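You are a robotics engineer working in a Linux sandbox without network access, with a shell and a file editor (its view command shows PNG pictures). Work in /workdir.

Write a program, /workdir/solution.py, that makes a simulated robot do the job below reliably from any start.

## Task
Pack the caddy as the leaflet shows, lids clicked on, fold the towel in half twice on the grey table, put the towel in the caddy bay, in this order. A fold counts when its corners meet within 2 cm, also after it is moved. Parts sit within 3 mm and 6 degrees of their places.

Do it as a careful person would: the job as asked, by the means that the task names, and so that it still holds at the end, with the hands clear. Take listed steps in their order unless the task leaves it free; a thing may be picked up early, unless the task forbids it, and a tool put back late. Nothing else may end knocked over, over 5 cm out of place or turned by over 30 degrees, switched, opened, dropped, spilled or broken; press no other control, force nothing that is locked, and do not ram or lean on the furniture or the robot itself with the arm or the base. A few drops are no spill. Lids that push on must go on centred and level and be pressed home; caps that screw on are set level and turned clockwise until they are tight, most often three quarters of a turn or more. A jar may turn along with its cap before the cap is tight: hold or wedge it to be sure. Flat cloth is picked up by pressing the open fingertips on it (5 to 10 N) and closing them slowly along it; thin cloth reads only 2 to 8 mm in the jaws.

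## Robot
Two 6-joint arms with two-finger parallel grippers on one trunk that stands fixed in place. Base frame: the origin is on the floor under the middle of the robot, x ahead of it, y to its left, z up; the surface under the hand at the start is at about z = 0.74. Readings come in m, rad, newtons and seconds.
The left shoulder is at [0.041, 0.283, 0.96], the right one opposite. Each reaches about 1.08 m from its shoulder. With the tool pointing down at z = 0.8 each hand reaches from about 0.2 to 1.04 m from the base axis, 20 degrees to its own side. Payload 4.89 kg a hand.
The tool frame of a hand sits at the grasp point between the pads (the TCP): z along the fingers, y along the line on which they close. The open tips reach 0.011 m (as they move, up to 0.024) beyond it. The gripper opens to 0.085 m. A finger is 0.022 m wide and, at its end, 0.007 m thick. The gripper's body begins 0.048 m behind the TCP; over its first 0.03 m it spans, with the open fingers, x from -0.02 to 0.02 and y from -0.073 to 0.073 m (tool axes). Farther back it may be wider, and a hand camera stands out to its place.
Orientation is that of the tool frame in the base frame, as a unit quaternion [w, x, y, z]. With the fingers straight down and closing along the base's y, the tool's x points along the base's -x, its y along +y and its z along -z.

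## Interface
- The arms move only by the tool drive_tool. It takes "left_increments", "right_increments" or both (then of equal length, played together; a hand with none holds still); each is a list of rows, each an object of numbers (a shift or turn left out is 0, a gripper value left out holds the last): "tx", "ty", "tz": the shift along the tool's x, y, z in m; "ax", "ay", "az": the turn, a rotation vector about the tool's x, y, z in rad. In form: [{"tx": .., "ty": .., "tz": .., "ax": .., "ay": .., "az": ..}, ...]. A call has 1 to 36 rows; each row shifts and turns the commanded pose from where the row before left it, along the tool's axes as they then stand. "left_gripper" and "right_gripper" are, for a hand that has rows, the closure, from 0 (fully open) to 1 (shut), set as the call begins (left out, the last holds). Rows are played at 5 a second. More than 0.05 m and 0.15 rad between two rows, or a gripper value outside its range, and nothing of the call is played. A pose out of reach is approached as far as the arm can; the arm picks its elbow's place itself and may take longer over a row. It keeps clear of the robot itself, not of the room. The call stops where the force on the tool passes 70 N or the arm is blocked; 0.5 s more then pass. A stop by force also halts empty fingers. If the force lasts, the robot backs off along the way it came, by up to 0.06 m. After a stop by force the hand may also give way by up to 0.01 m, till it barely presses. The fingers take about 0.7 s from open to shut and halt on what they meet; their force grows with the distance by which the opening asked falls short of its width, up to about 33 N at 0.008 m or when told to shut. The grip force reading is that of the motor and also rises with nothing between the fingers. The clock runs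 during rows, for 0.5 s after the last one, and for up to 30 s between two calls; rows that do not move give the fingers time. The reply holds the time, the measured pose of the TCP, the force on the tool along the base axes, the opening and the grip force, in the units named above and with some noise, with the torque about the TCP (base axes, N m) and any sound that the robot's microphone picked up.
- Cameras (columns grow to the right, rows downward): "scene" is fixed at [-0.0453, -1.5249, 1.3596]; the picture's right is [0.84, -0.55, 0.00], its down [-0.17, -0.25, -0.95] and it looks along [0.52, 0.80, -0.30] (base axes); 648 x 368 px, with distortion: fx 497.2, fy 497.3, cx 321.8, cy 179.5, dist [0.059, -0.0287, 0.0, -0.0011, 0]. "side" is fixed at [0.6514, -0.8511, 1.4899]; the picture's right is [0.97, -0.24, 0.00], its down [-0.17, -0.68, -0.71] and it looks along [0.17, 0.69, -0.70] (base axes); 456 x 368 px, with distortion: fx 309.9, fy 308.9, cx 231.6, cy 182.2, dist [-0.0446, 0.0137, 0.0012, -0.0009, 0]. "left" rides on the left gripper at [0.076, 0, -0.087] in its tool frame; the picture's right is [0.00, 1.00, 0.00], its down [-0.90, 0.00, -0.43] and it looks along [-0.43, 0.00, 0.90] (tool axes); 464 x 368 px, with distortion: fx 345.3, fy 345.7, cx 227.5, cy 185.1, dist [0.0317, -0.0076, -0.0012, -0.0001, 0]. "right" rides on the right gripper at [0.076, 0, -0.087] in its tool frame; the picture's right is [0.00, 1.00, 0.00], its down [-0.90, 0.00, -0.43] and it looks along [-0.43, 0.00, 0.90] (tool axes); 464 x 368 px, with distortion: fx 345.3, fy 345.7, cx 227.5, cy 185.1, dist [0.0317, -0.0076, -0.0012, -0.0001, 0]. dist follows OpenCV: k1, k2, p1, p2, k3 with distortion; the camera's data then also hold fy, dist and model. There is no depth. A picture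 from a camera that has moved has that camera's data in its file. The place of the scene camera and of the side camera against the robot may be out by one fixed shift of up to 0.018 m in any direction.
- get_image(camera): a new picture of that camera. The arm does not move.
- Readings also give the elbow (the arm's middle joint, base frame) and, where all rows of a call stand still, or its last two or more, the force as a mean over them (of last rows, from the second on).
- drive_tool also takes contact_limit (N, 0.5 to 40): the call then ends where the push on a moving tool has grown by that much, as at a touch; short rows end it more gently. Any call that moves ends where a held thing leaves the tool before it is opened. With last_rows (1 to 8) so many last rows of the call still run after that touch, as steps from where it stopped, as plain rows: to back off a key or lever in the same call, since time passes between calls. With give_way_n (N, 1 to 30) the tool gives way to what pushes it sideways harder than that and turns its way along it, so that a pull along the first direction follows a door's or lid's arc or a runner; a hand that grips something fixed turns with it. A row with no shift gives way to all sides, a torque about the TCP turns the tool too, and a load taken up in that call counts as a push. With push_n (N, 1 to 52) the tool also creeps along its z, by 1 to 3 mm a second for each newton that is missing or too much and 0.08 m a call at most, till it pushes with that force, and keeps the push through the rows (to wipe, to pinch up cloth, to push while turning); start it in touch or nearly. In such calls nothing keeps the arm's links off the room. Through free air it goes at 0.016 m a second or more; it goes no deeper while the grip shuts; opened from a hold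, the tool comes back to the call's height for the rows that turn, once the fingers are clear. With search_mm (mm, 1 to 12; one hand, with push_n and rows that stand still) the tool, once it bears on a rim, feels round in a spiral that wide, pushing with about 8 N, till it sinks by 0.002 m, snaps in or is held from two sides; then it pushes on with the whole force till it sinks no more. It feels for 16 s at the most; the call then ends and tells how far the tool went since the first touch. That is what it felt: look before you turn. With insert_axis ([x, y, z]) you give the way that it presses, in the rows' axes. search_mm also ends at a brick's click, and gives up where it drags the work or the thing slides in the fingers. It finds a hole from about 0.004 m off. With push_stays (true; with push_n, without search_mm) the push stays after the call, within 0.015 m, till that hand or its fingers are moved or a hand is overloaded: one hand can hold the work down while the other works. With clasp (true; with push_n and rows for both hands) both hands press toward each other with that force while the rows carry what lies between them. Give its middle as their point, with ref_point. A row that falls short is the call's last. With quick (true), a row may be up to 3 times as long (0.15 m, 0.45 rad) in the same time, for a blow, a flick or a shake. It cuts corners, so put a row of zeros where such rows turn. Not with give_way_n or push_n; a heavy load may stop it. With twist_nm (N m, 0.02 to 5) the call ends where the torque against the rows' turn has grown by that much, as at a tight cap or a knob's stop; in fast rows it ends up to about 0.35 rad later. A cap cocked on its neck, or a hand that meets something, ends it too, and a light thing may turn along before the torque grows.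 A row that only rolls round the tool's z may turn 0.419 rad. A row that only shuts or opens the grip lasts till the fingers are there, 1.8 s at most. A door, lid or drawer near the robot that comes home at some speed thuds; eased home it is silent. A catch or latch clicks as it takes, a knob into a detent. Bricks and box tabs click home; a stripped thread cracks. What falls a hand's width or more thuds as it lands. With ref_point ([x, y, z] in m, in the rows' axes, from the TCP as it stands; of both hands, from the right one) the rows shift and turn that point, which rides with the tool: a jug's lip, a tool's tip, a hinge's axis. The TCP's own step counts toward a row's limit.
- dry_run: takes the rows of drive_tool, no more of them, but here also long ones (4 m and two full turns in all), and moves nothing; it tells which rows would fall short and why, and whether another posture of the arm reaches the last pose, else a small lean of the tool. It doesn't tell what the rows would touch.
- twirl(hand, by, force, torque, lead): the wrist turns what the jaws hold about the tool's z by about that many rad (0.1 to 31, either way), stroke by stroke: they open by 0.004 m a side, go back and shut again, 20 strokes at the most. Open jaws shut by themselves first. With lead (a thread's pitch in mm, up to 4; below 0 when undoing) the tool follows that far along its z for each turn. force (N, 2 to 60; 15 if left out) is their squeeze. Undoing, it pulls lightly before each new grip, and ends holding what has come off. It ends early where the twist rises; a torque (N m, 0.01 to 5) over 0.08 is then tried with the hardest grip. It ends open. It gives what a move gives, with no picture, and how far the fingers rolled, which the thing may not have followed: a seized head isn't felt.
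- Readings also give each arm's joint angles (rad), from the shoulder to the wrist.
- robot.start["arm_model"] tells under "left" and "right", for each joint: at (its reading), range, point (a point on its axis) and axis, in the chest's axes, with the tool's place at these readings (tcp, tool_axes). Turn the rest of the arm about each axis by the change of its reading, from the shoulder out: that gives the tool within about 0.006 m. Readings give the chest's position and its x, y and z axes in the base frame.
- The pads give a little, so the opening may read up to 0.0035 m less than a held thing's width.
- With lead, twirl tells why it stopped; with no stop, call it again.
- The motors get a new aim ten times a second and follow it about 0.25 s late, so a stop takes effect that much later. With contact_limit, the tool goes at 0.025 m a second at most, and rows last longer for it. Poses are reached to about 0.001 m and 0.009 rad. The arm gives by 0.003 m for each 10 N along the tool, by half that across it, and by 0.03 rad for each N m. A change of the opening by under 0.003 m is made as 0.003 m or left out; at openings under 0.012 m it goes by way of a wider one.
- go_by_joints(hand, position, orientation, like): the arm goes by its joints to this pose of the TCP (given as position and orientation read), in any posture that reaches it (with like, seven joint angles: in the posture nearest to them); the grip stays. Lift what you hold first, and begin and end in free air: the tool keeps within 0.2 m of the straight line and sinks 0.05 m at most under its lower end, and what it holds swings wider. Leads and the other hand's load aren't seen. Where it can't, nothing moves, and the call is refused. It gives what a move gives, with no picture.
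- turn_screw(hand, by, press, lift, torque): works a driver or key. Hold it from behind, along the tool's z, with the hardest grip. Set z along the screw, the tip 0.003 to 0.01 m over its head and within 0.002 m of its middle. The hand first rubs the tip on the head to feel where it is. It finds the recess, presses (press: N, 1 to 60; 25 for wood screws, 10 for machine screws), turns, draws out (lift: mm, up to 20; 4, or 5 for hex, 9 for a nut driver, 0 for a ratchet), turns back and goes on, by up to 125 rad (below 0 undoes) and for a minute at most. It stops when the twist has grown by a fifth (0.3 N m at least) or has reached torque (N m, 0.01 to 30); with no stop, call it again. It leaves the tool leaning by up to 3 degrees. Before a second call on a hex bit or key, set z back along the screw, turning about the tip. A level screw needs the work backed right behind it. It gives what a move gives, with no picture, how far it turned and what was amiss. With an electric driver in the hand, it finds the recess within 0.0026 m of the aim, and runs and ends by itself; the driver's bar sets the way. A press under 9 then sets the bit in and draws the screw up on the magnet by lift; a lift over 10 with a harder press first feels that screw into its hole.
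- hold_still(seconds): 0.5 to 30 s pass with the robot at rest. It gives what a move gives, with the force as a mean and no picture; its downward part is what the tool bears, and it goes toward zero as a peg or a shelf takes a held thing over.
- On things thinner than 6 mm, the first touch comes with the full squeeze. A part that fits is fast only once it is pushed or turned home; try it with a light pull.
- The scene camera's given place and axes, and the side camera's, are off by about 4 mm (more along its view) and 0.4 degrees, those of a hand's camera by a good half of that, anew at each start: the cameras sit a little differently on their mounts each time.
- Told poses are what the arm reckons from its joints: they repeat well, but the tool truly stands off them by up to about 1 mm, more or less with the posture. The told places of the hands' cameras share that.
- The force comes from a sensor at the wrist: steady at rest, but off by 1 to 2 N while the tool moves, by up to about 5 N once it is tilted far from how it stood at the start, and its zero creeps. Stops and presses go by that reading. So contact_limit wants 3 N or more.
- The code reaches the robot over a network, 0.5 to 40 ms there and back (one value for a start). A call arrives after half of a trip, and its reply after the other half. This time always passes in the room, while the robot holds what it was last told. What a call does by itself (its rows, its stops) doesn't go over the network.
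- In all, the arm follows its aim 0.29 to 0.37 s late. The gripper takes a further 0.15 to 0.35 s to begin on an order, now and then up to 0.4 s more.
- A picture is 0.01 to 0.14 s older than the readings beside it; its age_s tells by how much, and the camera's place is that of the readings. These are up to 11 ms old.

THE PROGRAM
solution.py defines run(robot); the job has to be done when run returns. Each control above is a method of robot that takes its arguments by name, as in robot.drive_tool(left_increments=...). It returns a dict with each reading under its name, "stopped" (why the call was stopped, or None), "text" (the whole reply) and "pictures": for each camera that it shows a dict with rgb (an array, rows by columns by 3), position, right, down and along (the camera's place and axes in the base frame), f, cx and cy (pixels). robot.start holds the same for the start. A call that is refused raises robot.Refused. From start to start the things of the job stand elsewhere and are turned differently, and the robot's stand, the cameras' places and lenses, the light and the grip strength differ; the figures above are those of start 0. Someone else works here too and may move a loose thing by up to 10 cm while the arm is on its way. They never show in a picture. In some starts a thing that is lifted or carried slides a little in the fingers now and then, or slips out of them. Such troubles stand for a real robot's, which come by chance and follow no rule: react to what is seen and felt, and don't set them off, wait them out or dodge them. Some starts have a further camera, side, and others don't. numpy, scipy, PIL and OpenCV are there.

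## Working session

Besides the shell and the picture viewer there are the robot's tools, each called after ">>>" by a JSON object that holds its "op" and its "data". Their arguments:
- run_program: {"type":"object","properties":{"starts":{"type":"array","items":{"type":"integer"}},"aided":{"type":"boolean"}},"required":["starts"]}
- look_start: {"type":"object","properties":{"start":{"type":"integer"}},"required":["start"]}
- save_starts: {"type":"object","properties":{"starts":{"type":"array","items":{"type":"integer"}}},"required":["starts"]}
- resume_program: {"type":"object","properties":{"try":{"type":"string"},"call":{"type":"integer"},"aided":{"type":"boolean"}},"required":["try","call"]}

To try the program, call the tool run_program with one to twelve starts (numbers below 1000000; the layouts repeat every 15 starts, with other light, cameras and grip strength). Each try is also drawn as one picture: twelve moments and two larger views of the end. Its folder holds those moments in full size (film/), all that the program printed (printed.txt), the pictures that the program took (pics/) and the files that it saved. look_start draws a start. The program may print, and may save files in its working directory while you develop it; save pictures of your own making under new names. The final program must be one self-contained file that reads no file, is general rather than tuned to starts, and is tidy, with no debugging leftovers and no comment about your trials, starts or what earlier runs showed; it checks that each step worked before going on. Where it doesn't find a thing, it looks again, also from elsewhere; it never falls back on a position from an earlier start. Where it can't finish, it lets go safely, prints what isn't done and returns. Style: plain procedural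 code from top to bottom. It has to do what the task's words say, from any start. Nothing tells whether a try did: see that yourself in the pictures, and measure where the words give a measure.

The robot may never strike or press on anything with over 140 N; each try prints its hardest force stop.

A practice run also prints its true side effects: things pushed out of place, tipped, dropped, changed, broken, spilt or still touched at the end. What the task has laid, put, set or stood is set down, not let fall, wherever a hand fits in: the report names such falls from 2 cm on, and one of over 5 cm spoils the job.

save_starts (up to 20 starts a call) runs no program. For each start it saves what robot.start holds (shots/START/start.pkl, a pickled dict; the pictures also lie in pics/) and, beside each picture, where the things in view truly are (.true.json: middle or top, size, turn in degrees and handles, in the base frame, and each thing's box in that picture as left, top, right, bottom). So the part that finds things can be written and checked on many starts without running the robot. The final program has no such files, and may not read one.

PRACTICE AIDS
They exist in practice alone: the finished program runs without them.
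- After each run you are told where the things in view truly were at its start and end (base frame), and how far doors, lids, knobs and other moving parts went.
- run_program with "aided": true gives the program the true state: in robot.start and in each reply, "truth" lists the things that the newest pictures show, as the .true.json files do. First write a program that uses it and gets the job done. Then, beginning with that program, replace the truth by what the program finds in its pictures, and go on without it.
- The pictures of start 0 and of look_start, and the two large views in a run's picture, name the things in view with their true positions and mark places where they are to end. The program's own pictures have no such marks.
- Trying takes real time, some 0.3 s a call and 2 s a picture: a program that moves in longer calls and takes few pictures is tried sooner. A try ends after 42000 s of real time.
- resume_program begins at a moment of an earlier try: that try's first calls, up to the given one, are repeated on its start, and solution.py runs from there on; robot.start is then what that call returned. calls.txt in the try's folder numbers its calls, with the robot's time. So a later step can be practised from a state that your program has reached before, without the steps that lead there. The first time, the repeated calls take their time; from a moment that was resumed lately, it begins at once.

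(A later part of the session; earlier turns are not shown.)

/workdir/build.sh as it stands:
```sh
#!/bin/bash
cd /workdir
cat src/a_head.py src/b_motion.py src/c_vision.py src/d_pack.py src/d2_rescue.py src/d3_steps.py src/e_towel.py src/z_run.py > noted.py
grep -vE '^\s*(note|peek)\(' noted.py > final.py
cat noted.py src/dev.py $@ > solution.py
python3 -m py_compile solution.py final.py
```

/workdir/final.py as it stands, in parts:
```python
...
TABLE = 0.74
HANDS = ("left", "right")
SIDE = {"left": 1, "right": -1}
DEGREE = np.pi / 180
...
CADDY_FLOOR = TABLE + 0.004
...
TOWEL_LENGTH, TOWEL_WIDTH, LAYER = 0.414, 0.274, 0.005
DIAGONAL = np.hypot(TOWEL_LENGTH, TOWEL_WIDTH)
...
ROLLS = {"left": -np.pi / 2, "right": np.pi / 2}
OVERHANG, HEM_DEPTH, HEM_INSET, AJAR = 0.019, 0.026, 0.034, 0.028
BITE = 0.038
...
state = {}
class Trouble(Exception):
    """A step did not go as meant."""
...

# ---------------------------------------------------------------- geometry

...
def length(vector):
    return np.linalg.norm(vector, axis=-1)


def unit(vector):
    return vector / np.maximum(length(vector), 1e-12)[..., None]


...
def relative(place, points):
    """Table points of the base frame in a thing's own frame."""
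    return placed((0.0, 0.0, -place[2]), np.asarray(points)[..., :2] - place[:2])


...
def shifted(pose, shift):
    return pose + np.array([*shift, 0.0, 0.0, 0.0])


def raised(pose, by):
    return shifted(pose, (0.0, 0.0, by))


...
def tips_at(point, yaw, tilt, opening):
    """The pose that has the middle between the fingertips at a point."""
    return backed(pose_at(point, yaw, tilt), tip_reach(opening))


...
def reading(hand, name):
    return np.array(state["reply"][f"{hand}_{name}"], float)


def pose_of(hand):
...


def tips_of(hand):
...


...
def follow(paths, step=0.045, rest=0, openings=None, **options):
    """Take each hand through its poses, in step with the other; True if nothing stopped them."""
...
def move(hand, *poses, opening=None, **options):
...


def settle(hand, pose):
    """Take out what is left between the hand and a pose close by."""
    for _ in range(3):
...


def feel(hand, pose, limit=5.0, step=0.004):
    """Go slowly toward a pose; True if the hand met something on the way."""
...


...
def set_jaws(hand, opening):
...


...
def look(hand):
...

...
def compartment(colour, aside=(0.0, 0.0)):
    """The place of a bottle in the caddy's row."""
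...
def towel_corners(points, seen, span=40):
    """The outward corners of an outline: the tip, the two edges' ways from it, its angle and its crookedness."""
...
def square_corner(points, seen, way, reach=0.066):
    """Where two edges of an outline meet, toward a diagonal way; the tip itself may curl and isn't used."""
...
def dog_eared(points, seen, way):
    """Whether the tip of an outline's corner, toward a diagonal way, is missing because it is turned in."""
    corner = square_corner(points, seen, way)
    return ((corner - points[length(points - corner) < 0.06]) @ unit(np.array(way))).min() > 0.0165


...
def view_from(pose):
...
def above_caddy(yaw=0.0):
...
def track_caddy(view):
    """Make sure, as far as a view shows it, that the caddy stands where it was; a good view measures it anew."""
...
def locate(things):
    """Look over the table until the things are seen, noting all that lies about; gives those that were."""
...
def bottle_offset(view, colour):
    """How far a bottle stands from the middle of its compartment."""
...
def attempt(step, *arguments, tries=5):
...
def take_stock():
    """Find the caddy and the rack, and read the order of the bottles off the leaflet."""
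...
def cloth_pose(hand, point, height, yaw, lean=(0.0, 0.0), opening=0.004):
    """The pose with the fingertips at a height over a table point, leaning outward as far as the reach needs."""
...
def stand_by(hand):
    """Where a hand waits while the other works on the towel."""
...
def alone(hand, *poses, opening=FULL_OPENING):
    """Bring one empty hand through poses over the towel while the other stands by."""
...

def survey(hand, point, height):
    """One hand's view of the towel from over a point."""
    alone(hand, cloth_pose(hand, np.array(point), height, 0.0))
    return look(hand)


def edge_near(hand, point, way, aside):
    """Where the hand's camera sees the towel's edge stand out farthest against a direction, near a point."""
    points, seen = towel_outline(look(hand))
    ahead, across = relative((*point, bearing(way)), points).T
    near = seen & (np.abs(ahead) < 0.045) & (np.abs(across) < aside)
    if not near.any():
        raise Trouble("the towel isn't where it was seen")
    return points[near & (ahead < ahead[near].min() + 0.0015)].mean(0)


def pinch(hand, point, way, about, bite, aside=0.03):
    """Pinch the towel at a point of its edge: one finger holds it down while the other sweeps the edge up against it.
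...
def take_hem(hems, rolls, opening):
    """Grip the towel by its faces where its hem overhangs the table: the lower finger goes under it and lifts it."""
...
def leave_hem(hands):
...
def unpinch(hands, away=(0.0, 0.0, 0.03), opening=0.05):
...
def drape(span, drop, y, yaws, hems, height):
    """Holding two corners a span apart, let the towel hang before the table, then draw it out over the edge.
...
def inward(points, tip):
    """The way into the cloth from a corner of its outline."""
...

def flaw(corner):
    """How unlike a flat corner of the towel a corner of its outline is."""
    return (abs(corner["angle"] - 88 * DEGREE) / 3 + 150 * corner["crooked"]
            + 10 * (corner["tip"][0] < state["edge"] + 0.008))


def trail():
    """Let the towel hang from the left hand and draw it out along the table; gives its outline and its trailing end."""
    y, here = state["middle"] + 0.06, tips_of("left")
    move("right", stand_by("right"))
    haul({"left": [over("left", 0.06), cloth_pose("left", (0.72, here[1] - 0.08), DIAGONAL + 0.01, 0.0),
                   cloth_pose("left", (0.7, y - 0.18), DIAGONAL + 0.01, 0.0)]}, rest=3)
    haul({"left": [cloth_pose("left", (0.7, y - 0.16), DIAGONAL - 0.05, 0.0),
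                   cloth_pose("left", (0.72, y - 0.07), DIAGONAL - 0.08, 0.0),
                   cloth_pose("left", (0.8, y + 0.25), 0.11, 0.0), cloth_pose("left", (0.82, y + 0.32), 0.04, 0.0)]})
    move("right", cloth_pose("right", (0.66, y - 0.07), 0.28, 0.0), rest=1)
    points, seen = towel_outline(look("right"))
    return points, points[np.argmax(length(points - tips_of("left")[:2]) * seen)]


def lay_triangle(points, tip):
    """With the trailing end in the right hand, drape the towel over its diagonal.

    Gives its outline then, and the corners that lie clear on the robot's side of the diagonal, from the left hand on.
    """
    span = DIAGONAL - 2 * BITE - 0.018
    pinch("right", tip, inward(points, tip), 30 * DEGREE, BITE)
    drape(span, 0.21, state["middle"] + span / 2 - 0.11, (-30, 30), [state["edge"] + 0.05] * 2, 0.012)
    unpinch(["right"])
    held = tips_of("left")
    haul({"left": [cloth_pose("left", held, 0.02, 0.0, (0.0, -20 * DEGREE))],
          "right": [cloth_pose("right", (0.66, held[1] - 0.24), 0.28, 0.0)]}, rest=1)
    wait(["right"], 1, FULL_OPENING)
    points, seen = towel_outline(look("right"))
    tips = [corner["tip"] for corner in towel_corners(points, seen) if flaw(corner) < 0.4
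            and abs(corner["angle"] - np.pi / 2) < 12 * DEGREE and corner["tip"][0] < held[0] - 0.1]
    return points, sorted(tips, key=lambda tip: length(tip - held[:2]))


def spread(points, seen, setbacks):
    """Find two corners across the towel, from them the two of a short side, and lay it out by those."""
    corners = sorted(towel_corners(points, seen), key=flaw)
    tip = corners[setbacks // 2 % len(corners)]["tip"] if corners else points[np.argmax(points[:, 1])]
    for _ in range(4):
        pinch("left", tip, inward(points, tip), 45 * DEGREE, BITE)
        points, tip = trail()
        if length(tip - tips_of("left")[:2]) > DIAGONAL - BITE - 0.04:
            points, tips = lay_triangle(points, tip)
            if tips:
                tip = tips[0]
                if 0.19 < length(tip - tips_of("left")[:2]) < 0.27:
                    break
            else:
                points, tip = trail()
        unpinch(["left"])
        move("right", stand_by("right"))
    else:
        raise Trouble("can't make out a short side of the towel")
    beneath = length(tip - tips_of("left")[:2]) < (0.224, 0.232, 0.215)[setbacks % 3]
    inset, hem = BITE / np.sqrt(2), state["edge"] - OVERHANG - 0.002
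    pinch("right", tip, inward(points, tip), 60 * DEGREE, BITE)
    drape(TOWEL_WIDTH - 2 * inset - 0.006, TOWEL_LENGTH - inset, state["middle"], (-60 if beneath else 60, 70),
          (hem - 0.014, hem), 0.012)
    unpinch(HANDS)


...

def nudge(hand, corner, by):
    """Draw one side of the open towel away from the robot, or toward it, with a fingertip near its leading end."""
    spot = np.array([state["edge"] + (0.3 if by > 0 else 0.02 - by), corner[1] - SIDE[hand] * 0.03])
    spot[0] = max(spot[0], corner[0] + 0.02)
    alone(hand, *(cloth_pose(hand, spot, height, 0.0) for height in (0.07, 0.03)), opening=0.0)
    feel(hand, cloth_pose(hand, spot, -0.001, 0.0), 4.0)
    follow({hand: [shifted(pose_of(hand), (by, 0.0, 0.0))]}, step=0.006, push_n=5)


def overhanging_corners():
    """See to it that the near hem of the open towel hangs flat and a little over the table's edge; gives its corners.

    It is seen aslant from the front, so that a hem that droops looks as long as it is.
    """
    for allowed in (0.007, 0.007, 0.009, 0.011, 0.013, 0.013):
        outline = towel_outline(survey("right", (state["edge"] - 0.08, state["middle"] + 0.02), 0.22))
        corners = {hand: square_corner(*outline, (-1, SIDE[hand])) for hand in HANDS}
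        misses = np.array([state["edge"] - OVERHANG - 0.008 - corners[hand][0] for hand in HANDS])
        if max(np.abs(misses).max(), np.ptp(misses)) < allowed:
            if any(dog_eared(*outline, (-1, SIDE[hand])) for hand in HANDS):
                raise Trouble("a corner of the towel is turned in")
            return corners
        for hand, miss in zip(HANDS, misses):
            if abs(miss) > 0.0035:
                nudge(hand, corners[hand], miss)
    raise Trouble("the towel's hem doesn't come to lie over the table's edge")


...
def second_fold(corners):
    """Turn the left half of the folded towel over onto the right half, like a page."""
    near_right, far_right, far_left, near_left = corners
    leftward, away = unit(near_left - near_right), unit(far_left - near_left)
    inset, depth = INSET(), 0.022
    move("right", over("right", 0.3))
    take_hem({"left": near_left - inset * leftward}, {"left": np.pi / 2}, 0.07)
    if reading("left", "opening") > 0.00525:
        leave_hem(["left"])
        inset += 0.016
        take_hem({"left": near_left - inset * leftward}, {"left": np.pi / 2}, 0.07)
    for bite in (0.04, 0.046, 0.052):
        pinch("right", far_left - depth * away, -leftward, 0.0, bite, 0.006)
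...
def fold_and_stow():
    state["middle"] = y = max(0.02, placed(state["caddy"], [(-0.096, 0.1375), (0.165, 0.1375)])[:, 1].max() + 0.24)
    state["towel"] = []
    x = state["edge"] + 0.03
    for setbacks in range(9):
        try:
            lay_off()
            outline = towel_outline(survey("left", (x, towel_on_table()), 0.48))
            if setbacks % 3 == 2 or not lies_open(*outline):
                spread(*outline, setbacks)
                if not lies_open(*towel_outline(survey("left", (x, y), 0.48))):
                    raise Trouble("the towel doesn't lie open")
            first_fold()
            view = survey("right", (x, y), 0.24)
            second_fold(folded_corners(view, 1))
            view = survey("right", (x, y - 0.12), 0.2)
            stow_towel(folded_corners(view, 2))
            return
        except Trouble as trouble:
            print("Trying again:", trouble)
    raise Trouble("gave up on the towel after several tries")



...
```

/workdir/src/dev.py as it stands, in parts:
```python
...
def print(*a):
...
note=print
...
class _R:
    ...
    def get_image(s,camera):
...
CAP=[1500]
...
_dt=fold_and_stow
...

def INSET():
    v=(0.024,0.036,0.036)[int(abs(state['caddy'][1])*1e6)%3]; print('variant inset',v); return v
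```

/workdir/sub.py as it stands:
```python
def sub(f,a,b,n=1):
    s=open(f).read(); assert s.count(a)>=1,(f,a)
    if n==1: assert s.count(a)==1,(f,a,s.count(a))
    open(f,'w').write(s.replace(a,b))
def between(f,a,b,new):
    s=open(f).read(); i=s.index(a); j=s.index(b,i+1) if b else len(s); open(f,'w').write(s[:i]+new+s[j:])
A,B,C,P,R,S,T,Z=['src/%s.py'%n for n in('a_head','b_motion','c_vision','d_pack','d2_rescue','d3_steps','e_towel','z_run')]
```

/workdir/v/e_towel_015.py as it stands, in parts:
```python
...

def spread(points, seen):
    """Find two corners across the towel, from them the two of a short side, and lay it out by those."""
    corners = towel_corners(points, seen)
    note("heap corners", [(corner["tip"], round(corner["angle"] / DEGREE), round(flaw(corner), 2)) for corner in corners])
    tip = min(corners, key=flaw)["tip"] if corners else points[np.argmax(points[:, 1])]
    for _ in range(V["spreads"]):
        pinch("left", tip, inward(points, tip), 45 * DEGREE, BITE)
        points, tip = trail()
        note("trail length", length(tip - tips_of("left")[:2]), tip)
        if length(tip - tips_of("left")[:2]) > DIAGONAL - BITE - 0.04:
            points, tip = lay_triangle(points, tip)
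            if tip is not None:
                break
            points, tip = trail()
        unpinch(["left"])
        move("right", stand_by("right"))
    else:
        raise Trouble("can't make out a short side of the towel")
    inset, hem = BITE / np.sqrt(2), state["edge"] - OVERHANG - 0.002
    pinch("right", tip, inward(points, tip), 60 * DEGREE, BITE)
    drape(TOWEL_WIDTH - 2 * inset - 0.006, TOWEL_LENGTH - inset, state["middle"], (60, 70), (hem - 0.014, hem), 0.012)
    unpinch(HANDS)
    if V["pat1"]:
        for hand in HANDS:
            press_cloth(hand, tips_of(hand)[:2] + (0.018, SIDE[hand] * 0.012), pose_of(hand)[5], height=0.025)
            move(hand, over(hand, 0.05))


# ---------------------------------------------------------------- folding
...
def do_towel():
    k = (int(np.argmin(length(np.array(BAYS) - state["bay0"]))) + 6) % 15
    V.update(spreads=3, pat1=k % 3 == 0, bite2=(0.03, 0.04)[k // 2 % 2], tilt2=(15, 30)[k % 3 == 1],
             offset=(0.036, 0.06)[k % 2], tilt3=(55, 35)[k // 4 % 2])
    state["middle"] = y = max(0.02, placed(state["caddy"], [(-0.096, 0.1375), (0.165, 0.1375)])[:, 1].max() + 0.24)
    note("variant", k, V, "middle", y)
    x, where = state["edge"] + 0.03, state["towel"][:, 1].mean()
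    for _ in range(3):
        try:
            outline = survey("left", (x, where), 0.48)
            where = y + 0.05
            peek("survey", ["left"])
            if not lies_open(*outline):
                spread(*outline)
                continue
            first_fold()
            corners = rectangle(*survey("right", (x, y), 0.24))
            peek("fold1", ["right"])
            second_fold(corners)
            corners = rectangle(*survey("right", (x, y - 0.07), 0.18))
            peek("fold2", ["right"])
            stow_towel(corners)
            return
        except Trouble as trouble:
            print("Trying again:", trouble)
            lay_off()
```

```bash
cd /workdir; cp -r src src_bak_024; cat > /tmp/ed.py <<'E'
import sys; sys.path.insert(0,'/workdir')
from sub import *
sub(T,'inset, depth = INSET(), 0.022','inset, depth = 0.036, 0.022')
between('src/dev.py','\ndef INSET():',None,'')
between(T,'def survey(','def edge_near','''def survey(hand, point, height, tilt=0.0):
    """One hand's view of the towel from over a point."""
    alone(hand, cloth_pose(hand, np.array(point), height, 0.0, (tilt, 0.0)))
    return look(hand)


def drag(hand, spot, by):
    """Draw the towel away from the robot, or toward it, with a fingertip."""
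    alone(hand, *(cloth_pose(hand, spot, height, 0.0) for height in (0.07, 0.03)), opening=0.0)
    feel(hand, cloth_pose(hand, spot, -0.001, 0.0), 4.0)
    follow({hand: [shifted(pose_of(hand), (by, 0.0, 0.0))]}, step=0.006, push_n=5)


''')
between(T,'def flaw(','def trail','''def flaw(corner):
    """How unlike a flat corner of the towel a corner of its outline is."""
    return abs(corner["angle"] - 88 * DEGREE) / 3 + 150 * corner["crooked"]


def first_corner(points, seen):
    """The tip to take the towel up by, and the way into the cloth: a flat corner, well in reach and not yet tried.

    One that hangs over the table's edge is drawn onto the table.
    """
    def cost(corner):
        x, tried = corner["tip"][0], sum(length(corner["tip"] - tip) < 0.03 for tip in state["tried"])
        return flaw(corner) + 0.3 * (x < state["edge"] + 0.008) + 15 * max(0.0, x - 0.9) + 0.5 * tried

    corners = towel_corners(points, seen)
    note("heap corners", [(corner["tip"], round(corner["angle"] / DEGREE), round(flaw(corner), 2), round(cost(corner), 2)) for corner in sorted(corners, key=cost)])
    tip = min(corners, key=cost)["tip"] if corners else points[np.argmax(points[:, 1])]
    way, by = inward(points, tip), state["edge"] + 0.045 - tip[0]
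    state["tried"].append(tip)
    if tip[0] > state["edge"] + 0.008:
        return tip, way
    drag("left" if tip[1] > state["middle"] else "right", np.maximum(tip + 0.12 * way, (state["edge"] + 0.03, -1)), by)
    note("dragged", tip, by)
    return tip + (by - 0.01, 0.0), way


''')
sub(T,'''and abs(corner["angle"] - np.pi / 2) < 12 * DEGREE and corner["tip"][0] < held[0] - 0.1]''',
'''and abs(corner["angle"] - np.pi / 2) < 12 * DEGREE
            and state["edge"] + 0.008 < corner["tip"][0] < held[0] - 0.1]''')
between(T,'def spread(','# ------','''def spread(points, seen):
    """Find two corners across the towel, from them the two of a short side, and lay it out by those.

    The short side must belong to the triangle's upper flap; under that flap it is bent and looks shorter.
    """
    tip, way = first_corner(points, seen)
    for _ in range(5):
        pinch("left", tip, way, 45 * DEGREE, BITE)
        points, tip = trail()
        note("trail length", length(tip - tips_of("left")[:2]), tip)
        if length(tip - tips_of("left")[:2]) > DIAGONAL - BITE - 0.04:
            points, tips = lay_triangle(points, tip)
            note("beneath", [length(tip - tips_of("left")[:2]) for tip in tips])
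            if tips and 0.228 < length(tips[0] - tips_of("left")[:2]) < 0.27:
                break
            points, tip = (points, tips[-1]) if tips else trail()
        way = inward(points, tip)
        unpinch(["left"])
        move("right", stand_by("right"))
    else:
        raise Trouble("can't make out a short side of the towel")
    inset, hem = BITE / np.sqrt(2), state["edge"] - OVERHANG - 0.002
    pinch("right", tips[0], inward(points, tips[0]), 60 * DEGREE, BITE)
    drape(TOWEL_WIDTH - 2 * inset - 0.006, TOWEL_LENGTH - inset, state["middle"], (60, 70), (hem - 0.014, hem), 0.012)
    unpinch(HANDS)


''')
between(T,'def nudge(','def overhanging_corners','')
sub(T,'''survey("right", (state["edge"] - 0.08, state["middle"] + 0.02), 0.22))
        corners = {hand: square_corner(*outline, (-1, SIDE[hand])) for hand in HANDS}''',
'''survey("right", (edge - 0.16, state["middle"] + 0.02), 0.22, 15 * DEGREE))
        corners = {hand: square_corner(*outline, (-1, SIDE[hand])) + (0.005, 0.0) for hand in HANDS}''')
sub(T,'''    for allowed in (0.007, 0.007, 0.009,''','''    edge = state["edge"]
    for allowed in (0.007, 0.007, 0.009,''')
sub(T,'misses = np.array([state["edge"] - OVERHANG - 0.008','misses = np.array([edge - OVERHANG - 0.008')
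sub(T,'''                nudge(hand, corners[hand], miss)''','''                leading = max(edge + (0.3 if miss > 0 else 0.02 - miss), corners[hand][0] + 0.02)
                drag(hand, (leading, corners[hand][1] - SIDE[hand] * 0.03), miss)''')
sub(T,'spread(*outline, setbacks)','spread(*outline)')
sub(T,'    state["towel"] = []\n','    state.update(towel=[], tried=[])\n')
sub(C,'''    return ((corner - points[length(points - corner) < 0.06]) @ unit(np.array(way))).min() > 0.0165''','''    note("ear", way, ((corner - points[length(points - corner) < 0.06]) @ unit(np.array(way))).min())
    return ((corner - points[length(points - corner) < 0.06]) @ unit(np.array(way))).min() > 0.0165''')
E
python3 /tmp/ed.py
cat > src/x11.py <<'E'

CYCLE=[0]; FORCE=[False]
_ff,_oc,_lo=first_fold,overhanging_corners,lies_open
def lies_open(*a):
    r=_lo(*a)
    if FORCE[0]: FORCE[0]=False; return False
    return r
def overhanging_corners():
    corners=_oc()
    if CYCLE[0]==0:
        CYCLE[0]=1
        take_hem({hand: corners[hand] - (0.0, SIDE[hand] * HEM_INSET) for hand in HANDS}, ROLLS, 0.065)
        leave_hem(HANDS); FORCE[0]=True
        raise Trouble('FORCED open')
    return corners
def first_fold():
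    _ff()
    if CYCLE[0]==1: CYCLE[0]=2; raise Trouble('FORCED folded')

def btruth(tag,colour):
    _N[1]+=1; r=state['robot'].r.get_image(camera='scene')
    c=compartment(colour); o=[]
    for n in('sports bottle','bottle lid'):
        t=min((x for x in r['truth'] if x['name']==n),key=lambda x:length(np.array(x['centre'][:2])-c[:2]),default=None)
        o.append(None if t is None else (np.round(1000*relative(c,np.array(t['centre'][:2])),1).tolist(),t['centre'][2],t['tilt'],t['yaw']))
    print('BT',tag,o,'tips',np.round(1000*relative(c,tips_of('right')),1).tolist(),round(1000*(tips_of('right')[2]-TABLE),1),'F',reading('right','force').tolist(),'M',reading('right','moment').tolist(),'op',float(reading('right','opening')),float(reading('right','gripper_force')))
def trial(colour,off,aim,z,width,squeeze,lift,limit):
    yaw=state['caddy'][2]-np.pi/2
    def at(o,up=0.0): return tips_at((*compartment(colour,o)[:2],CADDY_FLOOR+z+up),yaw,0.0,width)
    move('right',at(off,0.197-z),opening=width+0.015)
    move('right',at(off,0.035)); feel('right',at(off),5.0,0.005); settle('right',at(off))
    set_jaws('right',width-squeeze); btruth('gripped',colour)
    move('right',raised(pose_of('right'),lift),at(aim,lift),rest=1); settle('right',at(aim,lift)); btruth('moved',colour)
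    if limit: feel('right',at(aim,-0.004),limit,0.002)
    else: move('right',at(aim),rest=1)
    btruth('down',colour)
    set_jaws('right',width+0.015); btruth('let go',colour)
    move('right',at(aim,0.172-z),rest=1)
def bottle_tests():
    cs=['yellow','orange']
    for c in cs: locate([('bottle',c)]); attempt(stow_next,[('bottle',c)])
    for c in cs: attempt(stow_next,[('lid',c)])
    V={'A':(0.127,0.047,0.008,0.0015,4.0),'B':(0.127,0.047,0.008,0.005,4.0),'C':(0.103,0.056,0.008,0.0025,4.0),'D':(0.115,0.047,0.008,0.0025,4.0),'E':(0.127,0.047,0.008,0.0025,0)}
    rng=np.random.default_rng(1); CAP[0]=860
    view=view_from(above_caddy()); track_caddy(view); offs={c:bottle_offset(view,c) for c in cs}
    for rep in range(6):
        for k,v in V.items():
            aims={c:np.array([rng.choice([-0.001,0.001]),0.0]) for c in cs}
            for c in cs:
                print('TRIAL',k,c); trial(c,offs[c],aims[c],*v)
            view=view_from(above_caddy()); track_caddy(view); new={c:bottle_offset(view,c) for c in cs}
            for c in cs: print('RESULT',k,c,'from',np.round(1000*offs[c],1),'aim',1000*aims[c],'err',np.round(1000*(new[c]-aims[c]),1))
            offs=new
def _run(robot):
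    state.clear()
    state.update(robot=robot, reply=robot.start, heard="", white={}, mount={hand: np.zeros(6) for hand in HANDS},
                 racked=[], failed=[], filled=[], fallen={}, loose={}, stowed=set(), mouth={}, towel=[], held=None,
                 pinching=set())
    try:
        take_stock()
        if min(length(state['caddy'][:2]-p) for p in([0.7397,-0.3091],[0.7151,-0.4971]))<0.005: bottle_tests()
        else: print('PACKED'); CAP[0]=860; _dt()
    except Trouble as t: print('STOPPED',t)
    except SystemExit: pass
E
./build.sh src/x11.py; awk 'length>120' final.py; sed -n 1,33p src/d_pack.py; grep -n "def compartment" -A6 src/*.py; sed -n '/^def locate/,/^# ---/p' src/d_pack.py; grep -h calibrated runs/024_start*/log.txt runs/022_start*/log.txt | cut -c1-70
```

```text
# ---------------------------------------------------------------- keeping clear

def slot(y):
    """The place of a divider in the caddy's row."""
    return np.array([*placed(state["caddy"], (ROW_X, y)), state["caddy"][2]])


def filled_slots():
    return [slot(y) for y in state["filled"]]


def obstacles(without=None):
    """What stands on the table, as rounded upright blocks: x, y, heading, half sides, rounding, top."""
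    caddy, rack, leaflet = state["caddy"], state["rack"], state["leaflet"]
    parts = [(-0.0945, 0.0, 0.002, 0.1375, BAY_TOP), (0.0, 0.136, 0.096, 0.002, BAY_TOP),
             (0.0, -0.136, 0.096, 0.002, BAY_TOP), (*POCKET, 0.039, 0.03, TABLE + 0.0125)]
    for side in (-1, 1):
        parts += [(ROW_X + side * 0.034, 0.0, 0.002, 0.1375, ROW_TOP), (ROW_X, side * 0.136, 0.0355, 0.002, ROW_TOP)]
    blocks = [(*placed(caddy, part[:2]), caddy[2], *part[2:4], 0.0, part[4]) for part in parts]
    blocks += [(*place, 0.028, 0.0015, 0.0, CADDY_FLOOR + DIVIDER_HEIGHT) for place in state["racked"] + filled_slots()]
    blocks.append((*rack, 0.02, 0.047, 0.0, RACK_TOP))
    blocks += [(*placed(leaflet, (0.1 + behind, 0.0)), leaflet[2], 0.1, 0.25, 0.0, TABLE + height)
               for behind, height in ((0.0, 0.03), (0.02, 0.1), (0.05, 0.3))]
    blocks += [(*place, *SIZES[thing[0]][:3], ground(place) + SIZES[thing[0]][3])
               for thing, place in state["loose"].items() if thing != without]
    for kind, colour in state["stowed"]:
        if kind in ("bottle", "lid"):
            radius, top = (0.028, CADDY_FLOOR + BOTTLE_HEIGHT) if kind == "bottle" else (0.02, LID_SEAT + SPOUT_TOP)
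            blocks.append((*compartment(colour), 0.0, 0.0, radius, top))
    blocks += [(*point, 0.0, 0.0, 0.0, 0.02, TABLE + 0.05) for point in state["towel"]]
    return np.array(blocks)


src/c_vision.py:237:def compartment(colour, aside=(0.0, 0.0)):
src/c_vision.py-238-    """The place of a bottle in the caddy's row."""
src/c_vision.py-239-    y = (1.5 - state["order"].index(colour)) * PITCH
src/c_vision.py-240-    return np.array([*placed(state["caddy"], np.add((ROW_X, y), aside)), state["caddy"][2]])
src/c_vision.py-241-
src/c_vision.py-242-
src/c_vision.py-243-def ground(point):
def locate(things):
    """Look over the table until the things are seen, noting all that lies about; gives those that were."""
    views, seen = [look("left")], set()
    towel = find_towel(views[0], 0.025)
    if towel is not None:
        state["towel"] = towel
    for pose in lookouts()[1:]:
        views = [view_from(pose), *views[-2:]]
        for thing in [*BOTTLES, *LIDS, WATCH]:
            if thing not in state["stowed"] | seen and thing not in state["fallen"]:
                place = find_watch(views[0]) if thing == WATCH else find_round(views, *thing)
                if place is not None:
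                    state["loose"][thing] = place
                    seen.add(thing)
        if seen.issuperset(things) and state["stowed"].union(state["loose"]).issuperset([*BOTTLES, *LIDS, WATCH]):
            break
    return [thing for thing in things if thing in seen]


# ---------------------------------------------------------------- dividers
[  20.1 c13] calibrated [ 0.7348 -0.4491  0.0489] [-0.9761  0.3859 -2.
[  20.3 c13] calibrated [ 0.7356 -0.4494  0.0022] [-1.9566  1.4373  1.
[  19.9 c13] calibrated [ 0.7397 -0.3091 -0.0014] [-0.0121 -1.5784 -2.
[  19.6 c13] calibrated [ 0.7402 -0.3188 -0.0598] [ 1.2011 -0.5094  4.
[  19.5 c13] calibrated [ 0.7401 -0.3601 -0.0036] [-1.2554 -1.6737  0.
[  19.6 c13] calibrated [ 0.7264 -0.3901 -0.0715] [ 2.1846 -1.1711 -1.
[  19.9 c13] calibrated [ 0.7151 -0.4971  0.0138] [-0.7309 -1.1619 -1.
[  20.4 c13] calibrated [ 0.7305 -0.3409 -0.0238] [ 1.3496 -0.3013 -3.
[  19.9 c13] calibrated [ 0.742  -0.3073  0.0385] [-0.14    0.0357 -3.
[  20.5 c13] calibrated [ 0.7232 -0.3725  0.115 ] [ 0.2372  4.1977 -1.
[  19.7 c13] calibrated [ 0.732  -0.4508  0.0186] [-0.8902  1.1855 -0.
[  19.9 c13] calibrated [ 0.7218 -0.3091  0.0332] [-0.0117  1.1161 -2.
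[  19.4 c13] calibrated [ 0.7299 -0.341  -0.0258] [ 0.7413 -1.0066 -0.
[  19.9 c13] calibrated [ 0.7414 -0.3073  0.0341] [ 0.4405  3.4957  3.
[  20.3 c13] calibrated [ 0.7214 -0.3726  0.1096] [ 1.9611  1.8141 -3.
[  19.3 c13] calibrated [ 0.7306 -0.4506  0.0187] [ 0.4935 -1.4361 -4.
[  20.0 c13] calibrated [ 0.7227 -0.3079  0.029 ] [-1.024   4.5602 -2.
[  19.0 c13] calibrated [ 0.7303 -0.3695 -0.11  ] [ 1.1295  0.6344 -4.
[  20.2 c13] calibrated [ 0.7291 -0.4156 -0.0768] [ 0.3163  1.8543  8.
[  20.2 c13] calibrated [ 0.7372 -0.402  -0.0712] [ 1.264   0.8848 -0.
[  19.7 c13] calibrated [ 0.7391 -0.3194 -0.0588] [-0.5881  1.1234 -0.
[  19.9 c13] calibrated [ 0.7402 -0.3604  0.    ] [ 1.9404  0.7895 -3.
[  20.0 c13] calibrated [ 0.7256 -0.3876 -0.0775] [0.0359 0.0174 1.227
[  21.1 c13] calibrated [ 0.7149 -0.4971  0.014 ] [0.1519 1.223  0.018
```

```bash
cd /workdir; sed -n '/^def bottle_shape/,/^def display_shape/p' src/c_vision.py; sed -n '/^def ground/,+5p' src/c_vision.py; python3 t_towel.py 2>&1 | grep -v "^\[" | tail -12; head -20 fake.py
```

```text
def bottle_shape(foot):
    profile = [(0.028, z) for z in np.arange(0.003, 0.065, 0.01)]
    profile += [(0.027, 0.072), (0.025, 0.087), (0.027, 0.102), (0.028, 0.112), (NECK / 2, 0.124),
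                (NECK / 2, 0.132), (NECK / 2, BOTTLE_HEIGHT)]
    return round_shape([(radius, foot + z) for radius, z in profile])


def lid_shape(foot):
    return round_shape([(LID_WIDTH / 2, foot), (LID_WIDTH / 2, foot + LID_HEIGHT - 0.001)])


def display_shape(foot):
def ground(point):
    """The height of the table, or of the caddy's floor, at a point."""
    point = relative(state["caddy"], point)
    inside = np.all(np.abs(point - (0.034, 0.0)) < (0.129, 0.136)) or np.all(np.abs(point - POCKET) < (0.036, 0.027))
    return CADDY_FLOOR if inside else TABLE

  out of reach left [ 0.663 -0.428  0.755  0.506 -0.711  2.251] -1.0 spread
  out of reach left [ 0.663 -0.428  0.755  0.506 -0.711  2.251] -1.0 spread
  out of reach left [ 0.663 -0.428  0.785  0.506 -0.711  2.251] -1.0 trail
  out of reach left [ 0.663 -0.428  0.816  0.506 -0.711  2.251] -1.0 trail
  out of reach left [ 0.661 -0.425  0.839  0.506 -0.711  2.133] -1.0 trail
Trying again: the towel doesn't lie open
Traceback (most recent call last):
  File "/workdir/t_towel.py", line 27, in <module>
    state['pinching']=set(); state['edge']=.595; stage[0]=0; BAYS=[[9,9]]*(s+(s%15+6)%15%6==0 or s)+[state['bay0']] if 0 else [[9,9]]*[1,2,4,5][s%4]+[state['bay0']]; LOG.clear(); fold_and_stow()
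                                                                                                                                                                                   ~~~~~~~~~~~~~^^
  File "<string>", line 2385, in fold_and_stow
Trouble: gave up on the towel after several tries
# kinematic stand-in: catches coding errors and reach problems offline (no physics, no real pictures)
import json,sys,time,pickle
import numpy as np
src=open('/workdir/noted.py').read()
exec(src); np.set_printoptions(precision=3,suppress=True,linewidth=200)
note=lambda *a:None
LOG=[]
class Fake:
    Refused=KeyError
    def __init__(s):
        s.p={'left':np.array([.58,.21,1.06]),'right':np.array([.68,-.38,1.04])}; s.R={h:POINTING_DOWN.copy() for h in HANDS}; s.o={h:.085 for h in HANDS}; s.t=0; s.start=s.rep()
    def rep(s):
        r={'text':'heard: snap','stopped':None,'t':s.t}
        for h in HANDS:
            x,y,z,w=Rotation.from_matrix(s.R[h]).as_quat(); r.update({h+'_position':s.p[h].copy(),h+'_orientation':[w,x,y,z],h+'_opening':s.o[h],h+'_force':[0,0,0]})
        return r
    def drive_tool(s,**k):
        n=0
        for h in HANDS:
            if h+'_gripper' in k:
```

```bash
cd /workdir; python3 t_towel.py 2>&1 | grep -v "^\[" | head -12; sed -n 20,60p fake.py
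```

```text
model check 4.343047302853703 4.33
Trying again: the towel isn't folded in half
  out of reach left [ 0.788 -0.273  0.756  0.395 -0.376  2.251] -1.0 spread
  out of reach left [ 0.785 -0.273  0.755  0.473 -0.453  2.251] -1.0 spread
  out of reach left [ 0.782 -0.272  0.754  0.551 -0.529  2.251] -1.0 spread
  out of reach left [ 0.779 -0.272  0.753  0.629 -0.605  2.251] -1.0 spread
  out of reach left [ 0.779 -0.272  0.753  0.629 -0.605  2.251] -1.0 spread
  out of reach left [ 0.773 -0.275  0.754  0.625 -0.609  2.251] -1.0 spread
  out of reach left [ 0.773 -0.275  0.754  0.625 -0.609  2.251] -1.0 spread
  out of reach left [ 0.768 -0.279  0.755  0.621 -0.613  2.251] -1.0 spread
  out of reach left [ 0.768 -0.279  0.755  0.621 -0.613  2.251] -1.0 spread
  out of reach left [ 0.763 -0.283  0.755  0.617 -0.617  2.251] -1.0 spread
            if h+'_gripper' in k:
                s.o[h]=.085*(1-k[h+'_gripper'])
                if len(k[h+'_increments'])==1 and s.o[h]<.06 and round(s.o[h]+.008,4) in (NECK,LID_WIDTH,WATCH_LENGTH,WATCH_WIDTH): s.o[h]+=.008
                if s.o[h]<.002: s.o[h]=.009 if sys._getframe(4).f_code.co_name=="stow_towel" else .0058
            rows=k.get(h+'_increments',[]); n=max(n,len(rows))
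            for r in rows:
                d=np.array([r.get(a,0) for a in('tx','ty','tz')]); a=np.array([r.get(a,0) for a in('ax','ay','az')])
                assert length(d)<=.05 and length(a)<=.15,(d,a)
                s.p[h]=s.p[h]+s.R[h]@d; s.R[h]=s.R[h]@Rotation.from_rotvec(a).as_matrix()
                state['reply']=s.rep(); pose=pose_of(h); LOG.append((h,pose,state['held'] and state['held']['thing']))
                if spare_reach(h,pose)<0: print('  out of reach',h,pose,spare_reach(h,pose),sys._getframe(4).f_code.co_name)
        s.t+=n*.2+.5
        return s.rep()
def layout(s):
    T=json.load(open(f'/workdir/shots/{s}/pics/000_scene.true.json'))['things']; g=lambda n:[x for x in T if x['name']==n]
    b=g('caddy bay')[0]; robot=Fake(); state.clear()
    state.update(robot=robot,reply=robot.start,heard='',held=None,mouth={},order=list(COLOURS),caddy=np.array([*b['top'][:2],np.radians(b['yaw']+90)]),rack=np.array([*g('caddy divider')[1]['centre'][:2],0]),stowed=set(),loose={},racked=[],filled=[-.068,0,.068],fallen={},edge=.595)
    state.update(failed=[],leaflet=np.array([state['rack'][0]+.085,state['rack'][1]-.075,0]))
    tw=g('towel')[0]; cs=np.array(tw['corners'])[:,:2]; state['towel']=np.concatenate([np.linspace(a,b,8) for a,b in zip(cs,np.roll(cs,1,0))]); state['tw']=tw; state['bay0']=np.array(b['top'][:2])
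    for k,n in(('bottle','sports bottle'),('lid','bottle lid')):
        for c,x in zip(COLOURS,g(n)): state['loose'][k,c]=np.array([*x['centre'][:2],0])
    w=g('black stopwatch')[0]; state['loose'][WATCH]=np.array([*w['centre'][:2],wrapped(np.radians(w['yaw']+90))])
```

```bash
cd /workdir; sed -i 's/n=\.572/n=.566/' t_towel.py; python3 t_towel.py 2>&1 | grep -v "^\[" | head -14 | cut -c1-200
python3 - <<'E'
import sys; sys.path.insert(0,'/workdir')
from sub import *
f='/workdir/src/x11.py'
sub(f,"if min(length(state['caddy'][:2]-p) for p in([0.7397,-0.3091],[0.7151,-0.4971]))<0.005","if min(length((state['caddy']-p)*(1,1,0.3)) for p in([0.7397,-0.3091,-0.0014],[0.7151,-0.4971,0.0138]))<0.005")
sub(f,"'D':(0.115,0.047,0.008,0.0025,4.0)","'D':(0.127,0.047,0.003,0.0025,4.0)")
sub(f,"'C':(0.103,","'C':(0.101,")
E
./build.sh src/x11.py; grep -n "attempt(stow_next" src/x11.py
```

```text
model check 4.343047302853703 4.33
0 0.02 210 max q4 4.46 [8] (np.float64(0.009792601434301362), 'right', (0.753, -0.468, 0.807, 0.073, 0.694, -0.105))
9 0.02 211 max q4 4.46 [8] (np.float64(0.009792601434300571), 'right', (0.751, -0.592, 0.807, -0.012, 0.698, 0.017))
11 0.076 210 max q4 4.61 [8] (np.float64(0.009792601434301556), 'right', (0.78, -0.401, 0.807, -0.024, 0.698, 0.035))
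4 0.02 210 max q4 4.46 [8] (np.float64(0.009792601434301532), 'right', (0.77, -0.544, 0.807, -0.0, 0.698, 0.0))
7 0.02 210 max q4 4.46 [8] (np.float64(0.009792601434301463), 'right', (0.774, -0.455, 0.807, -0.0, 0.698, 0.0))
2 0.02 210 max q4 4.46 [8] (np.float64(0.00979260143430139), 'right', (0.764, -0.5, 0.807, 0.049, 0.696, -0.07))
5 0.068 210 max q4 4.59 [8] (np.float64(0.009792601434300661), 'right', (0.774, -0.405, 0.807, 0.0, 0.698, 0.0))
14 0.074 210 max q4 4.61 [8] (np.float64(0.009792601434300717), 'right', (0.76, -0.403, 0.807, -0.024, 0.698, 0.035))
41:    for c in cs: locate([('bottle',c)]); attempt(stow_next,[('bottle',c)])
42:    for c in cs: attempt(stow_next,[('lid',c)])
```

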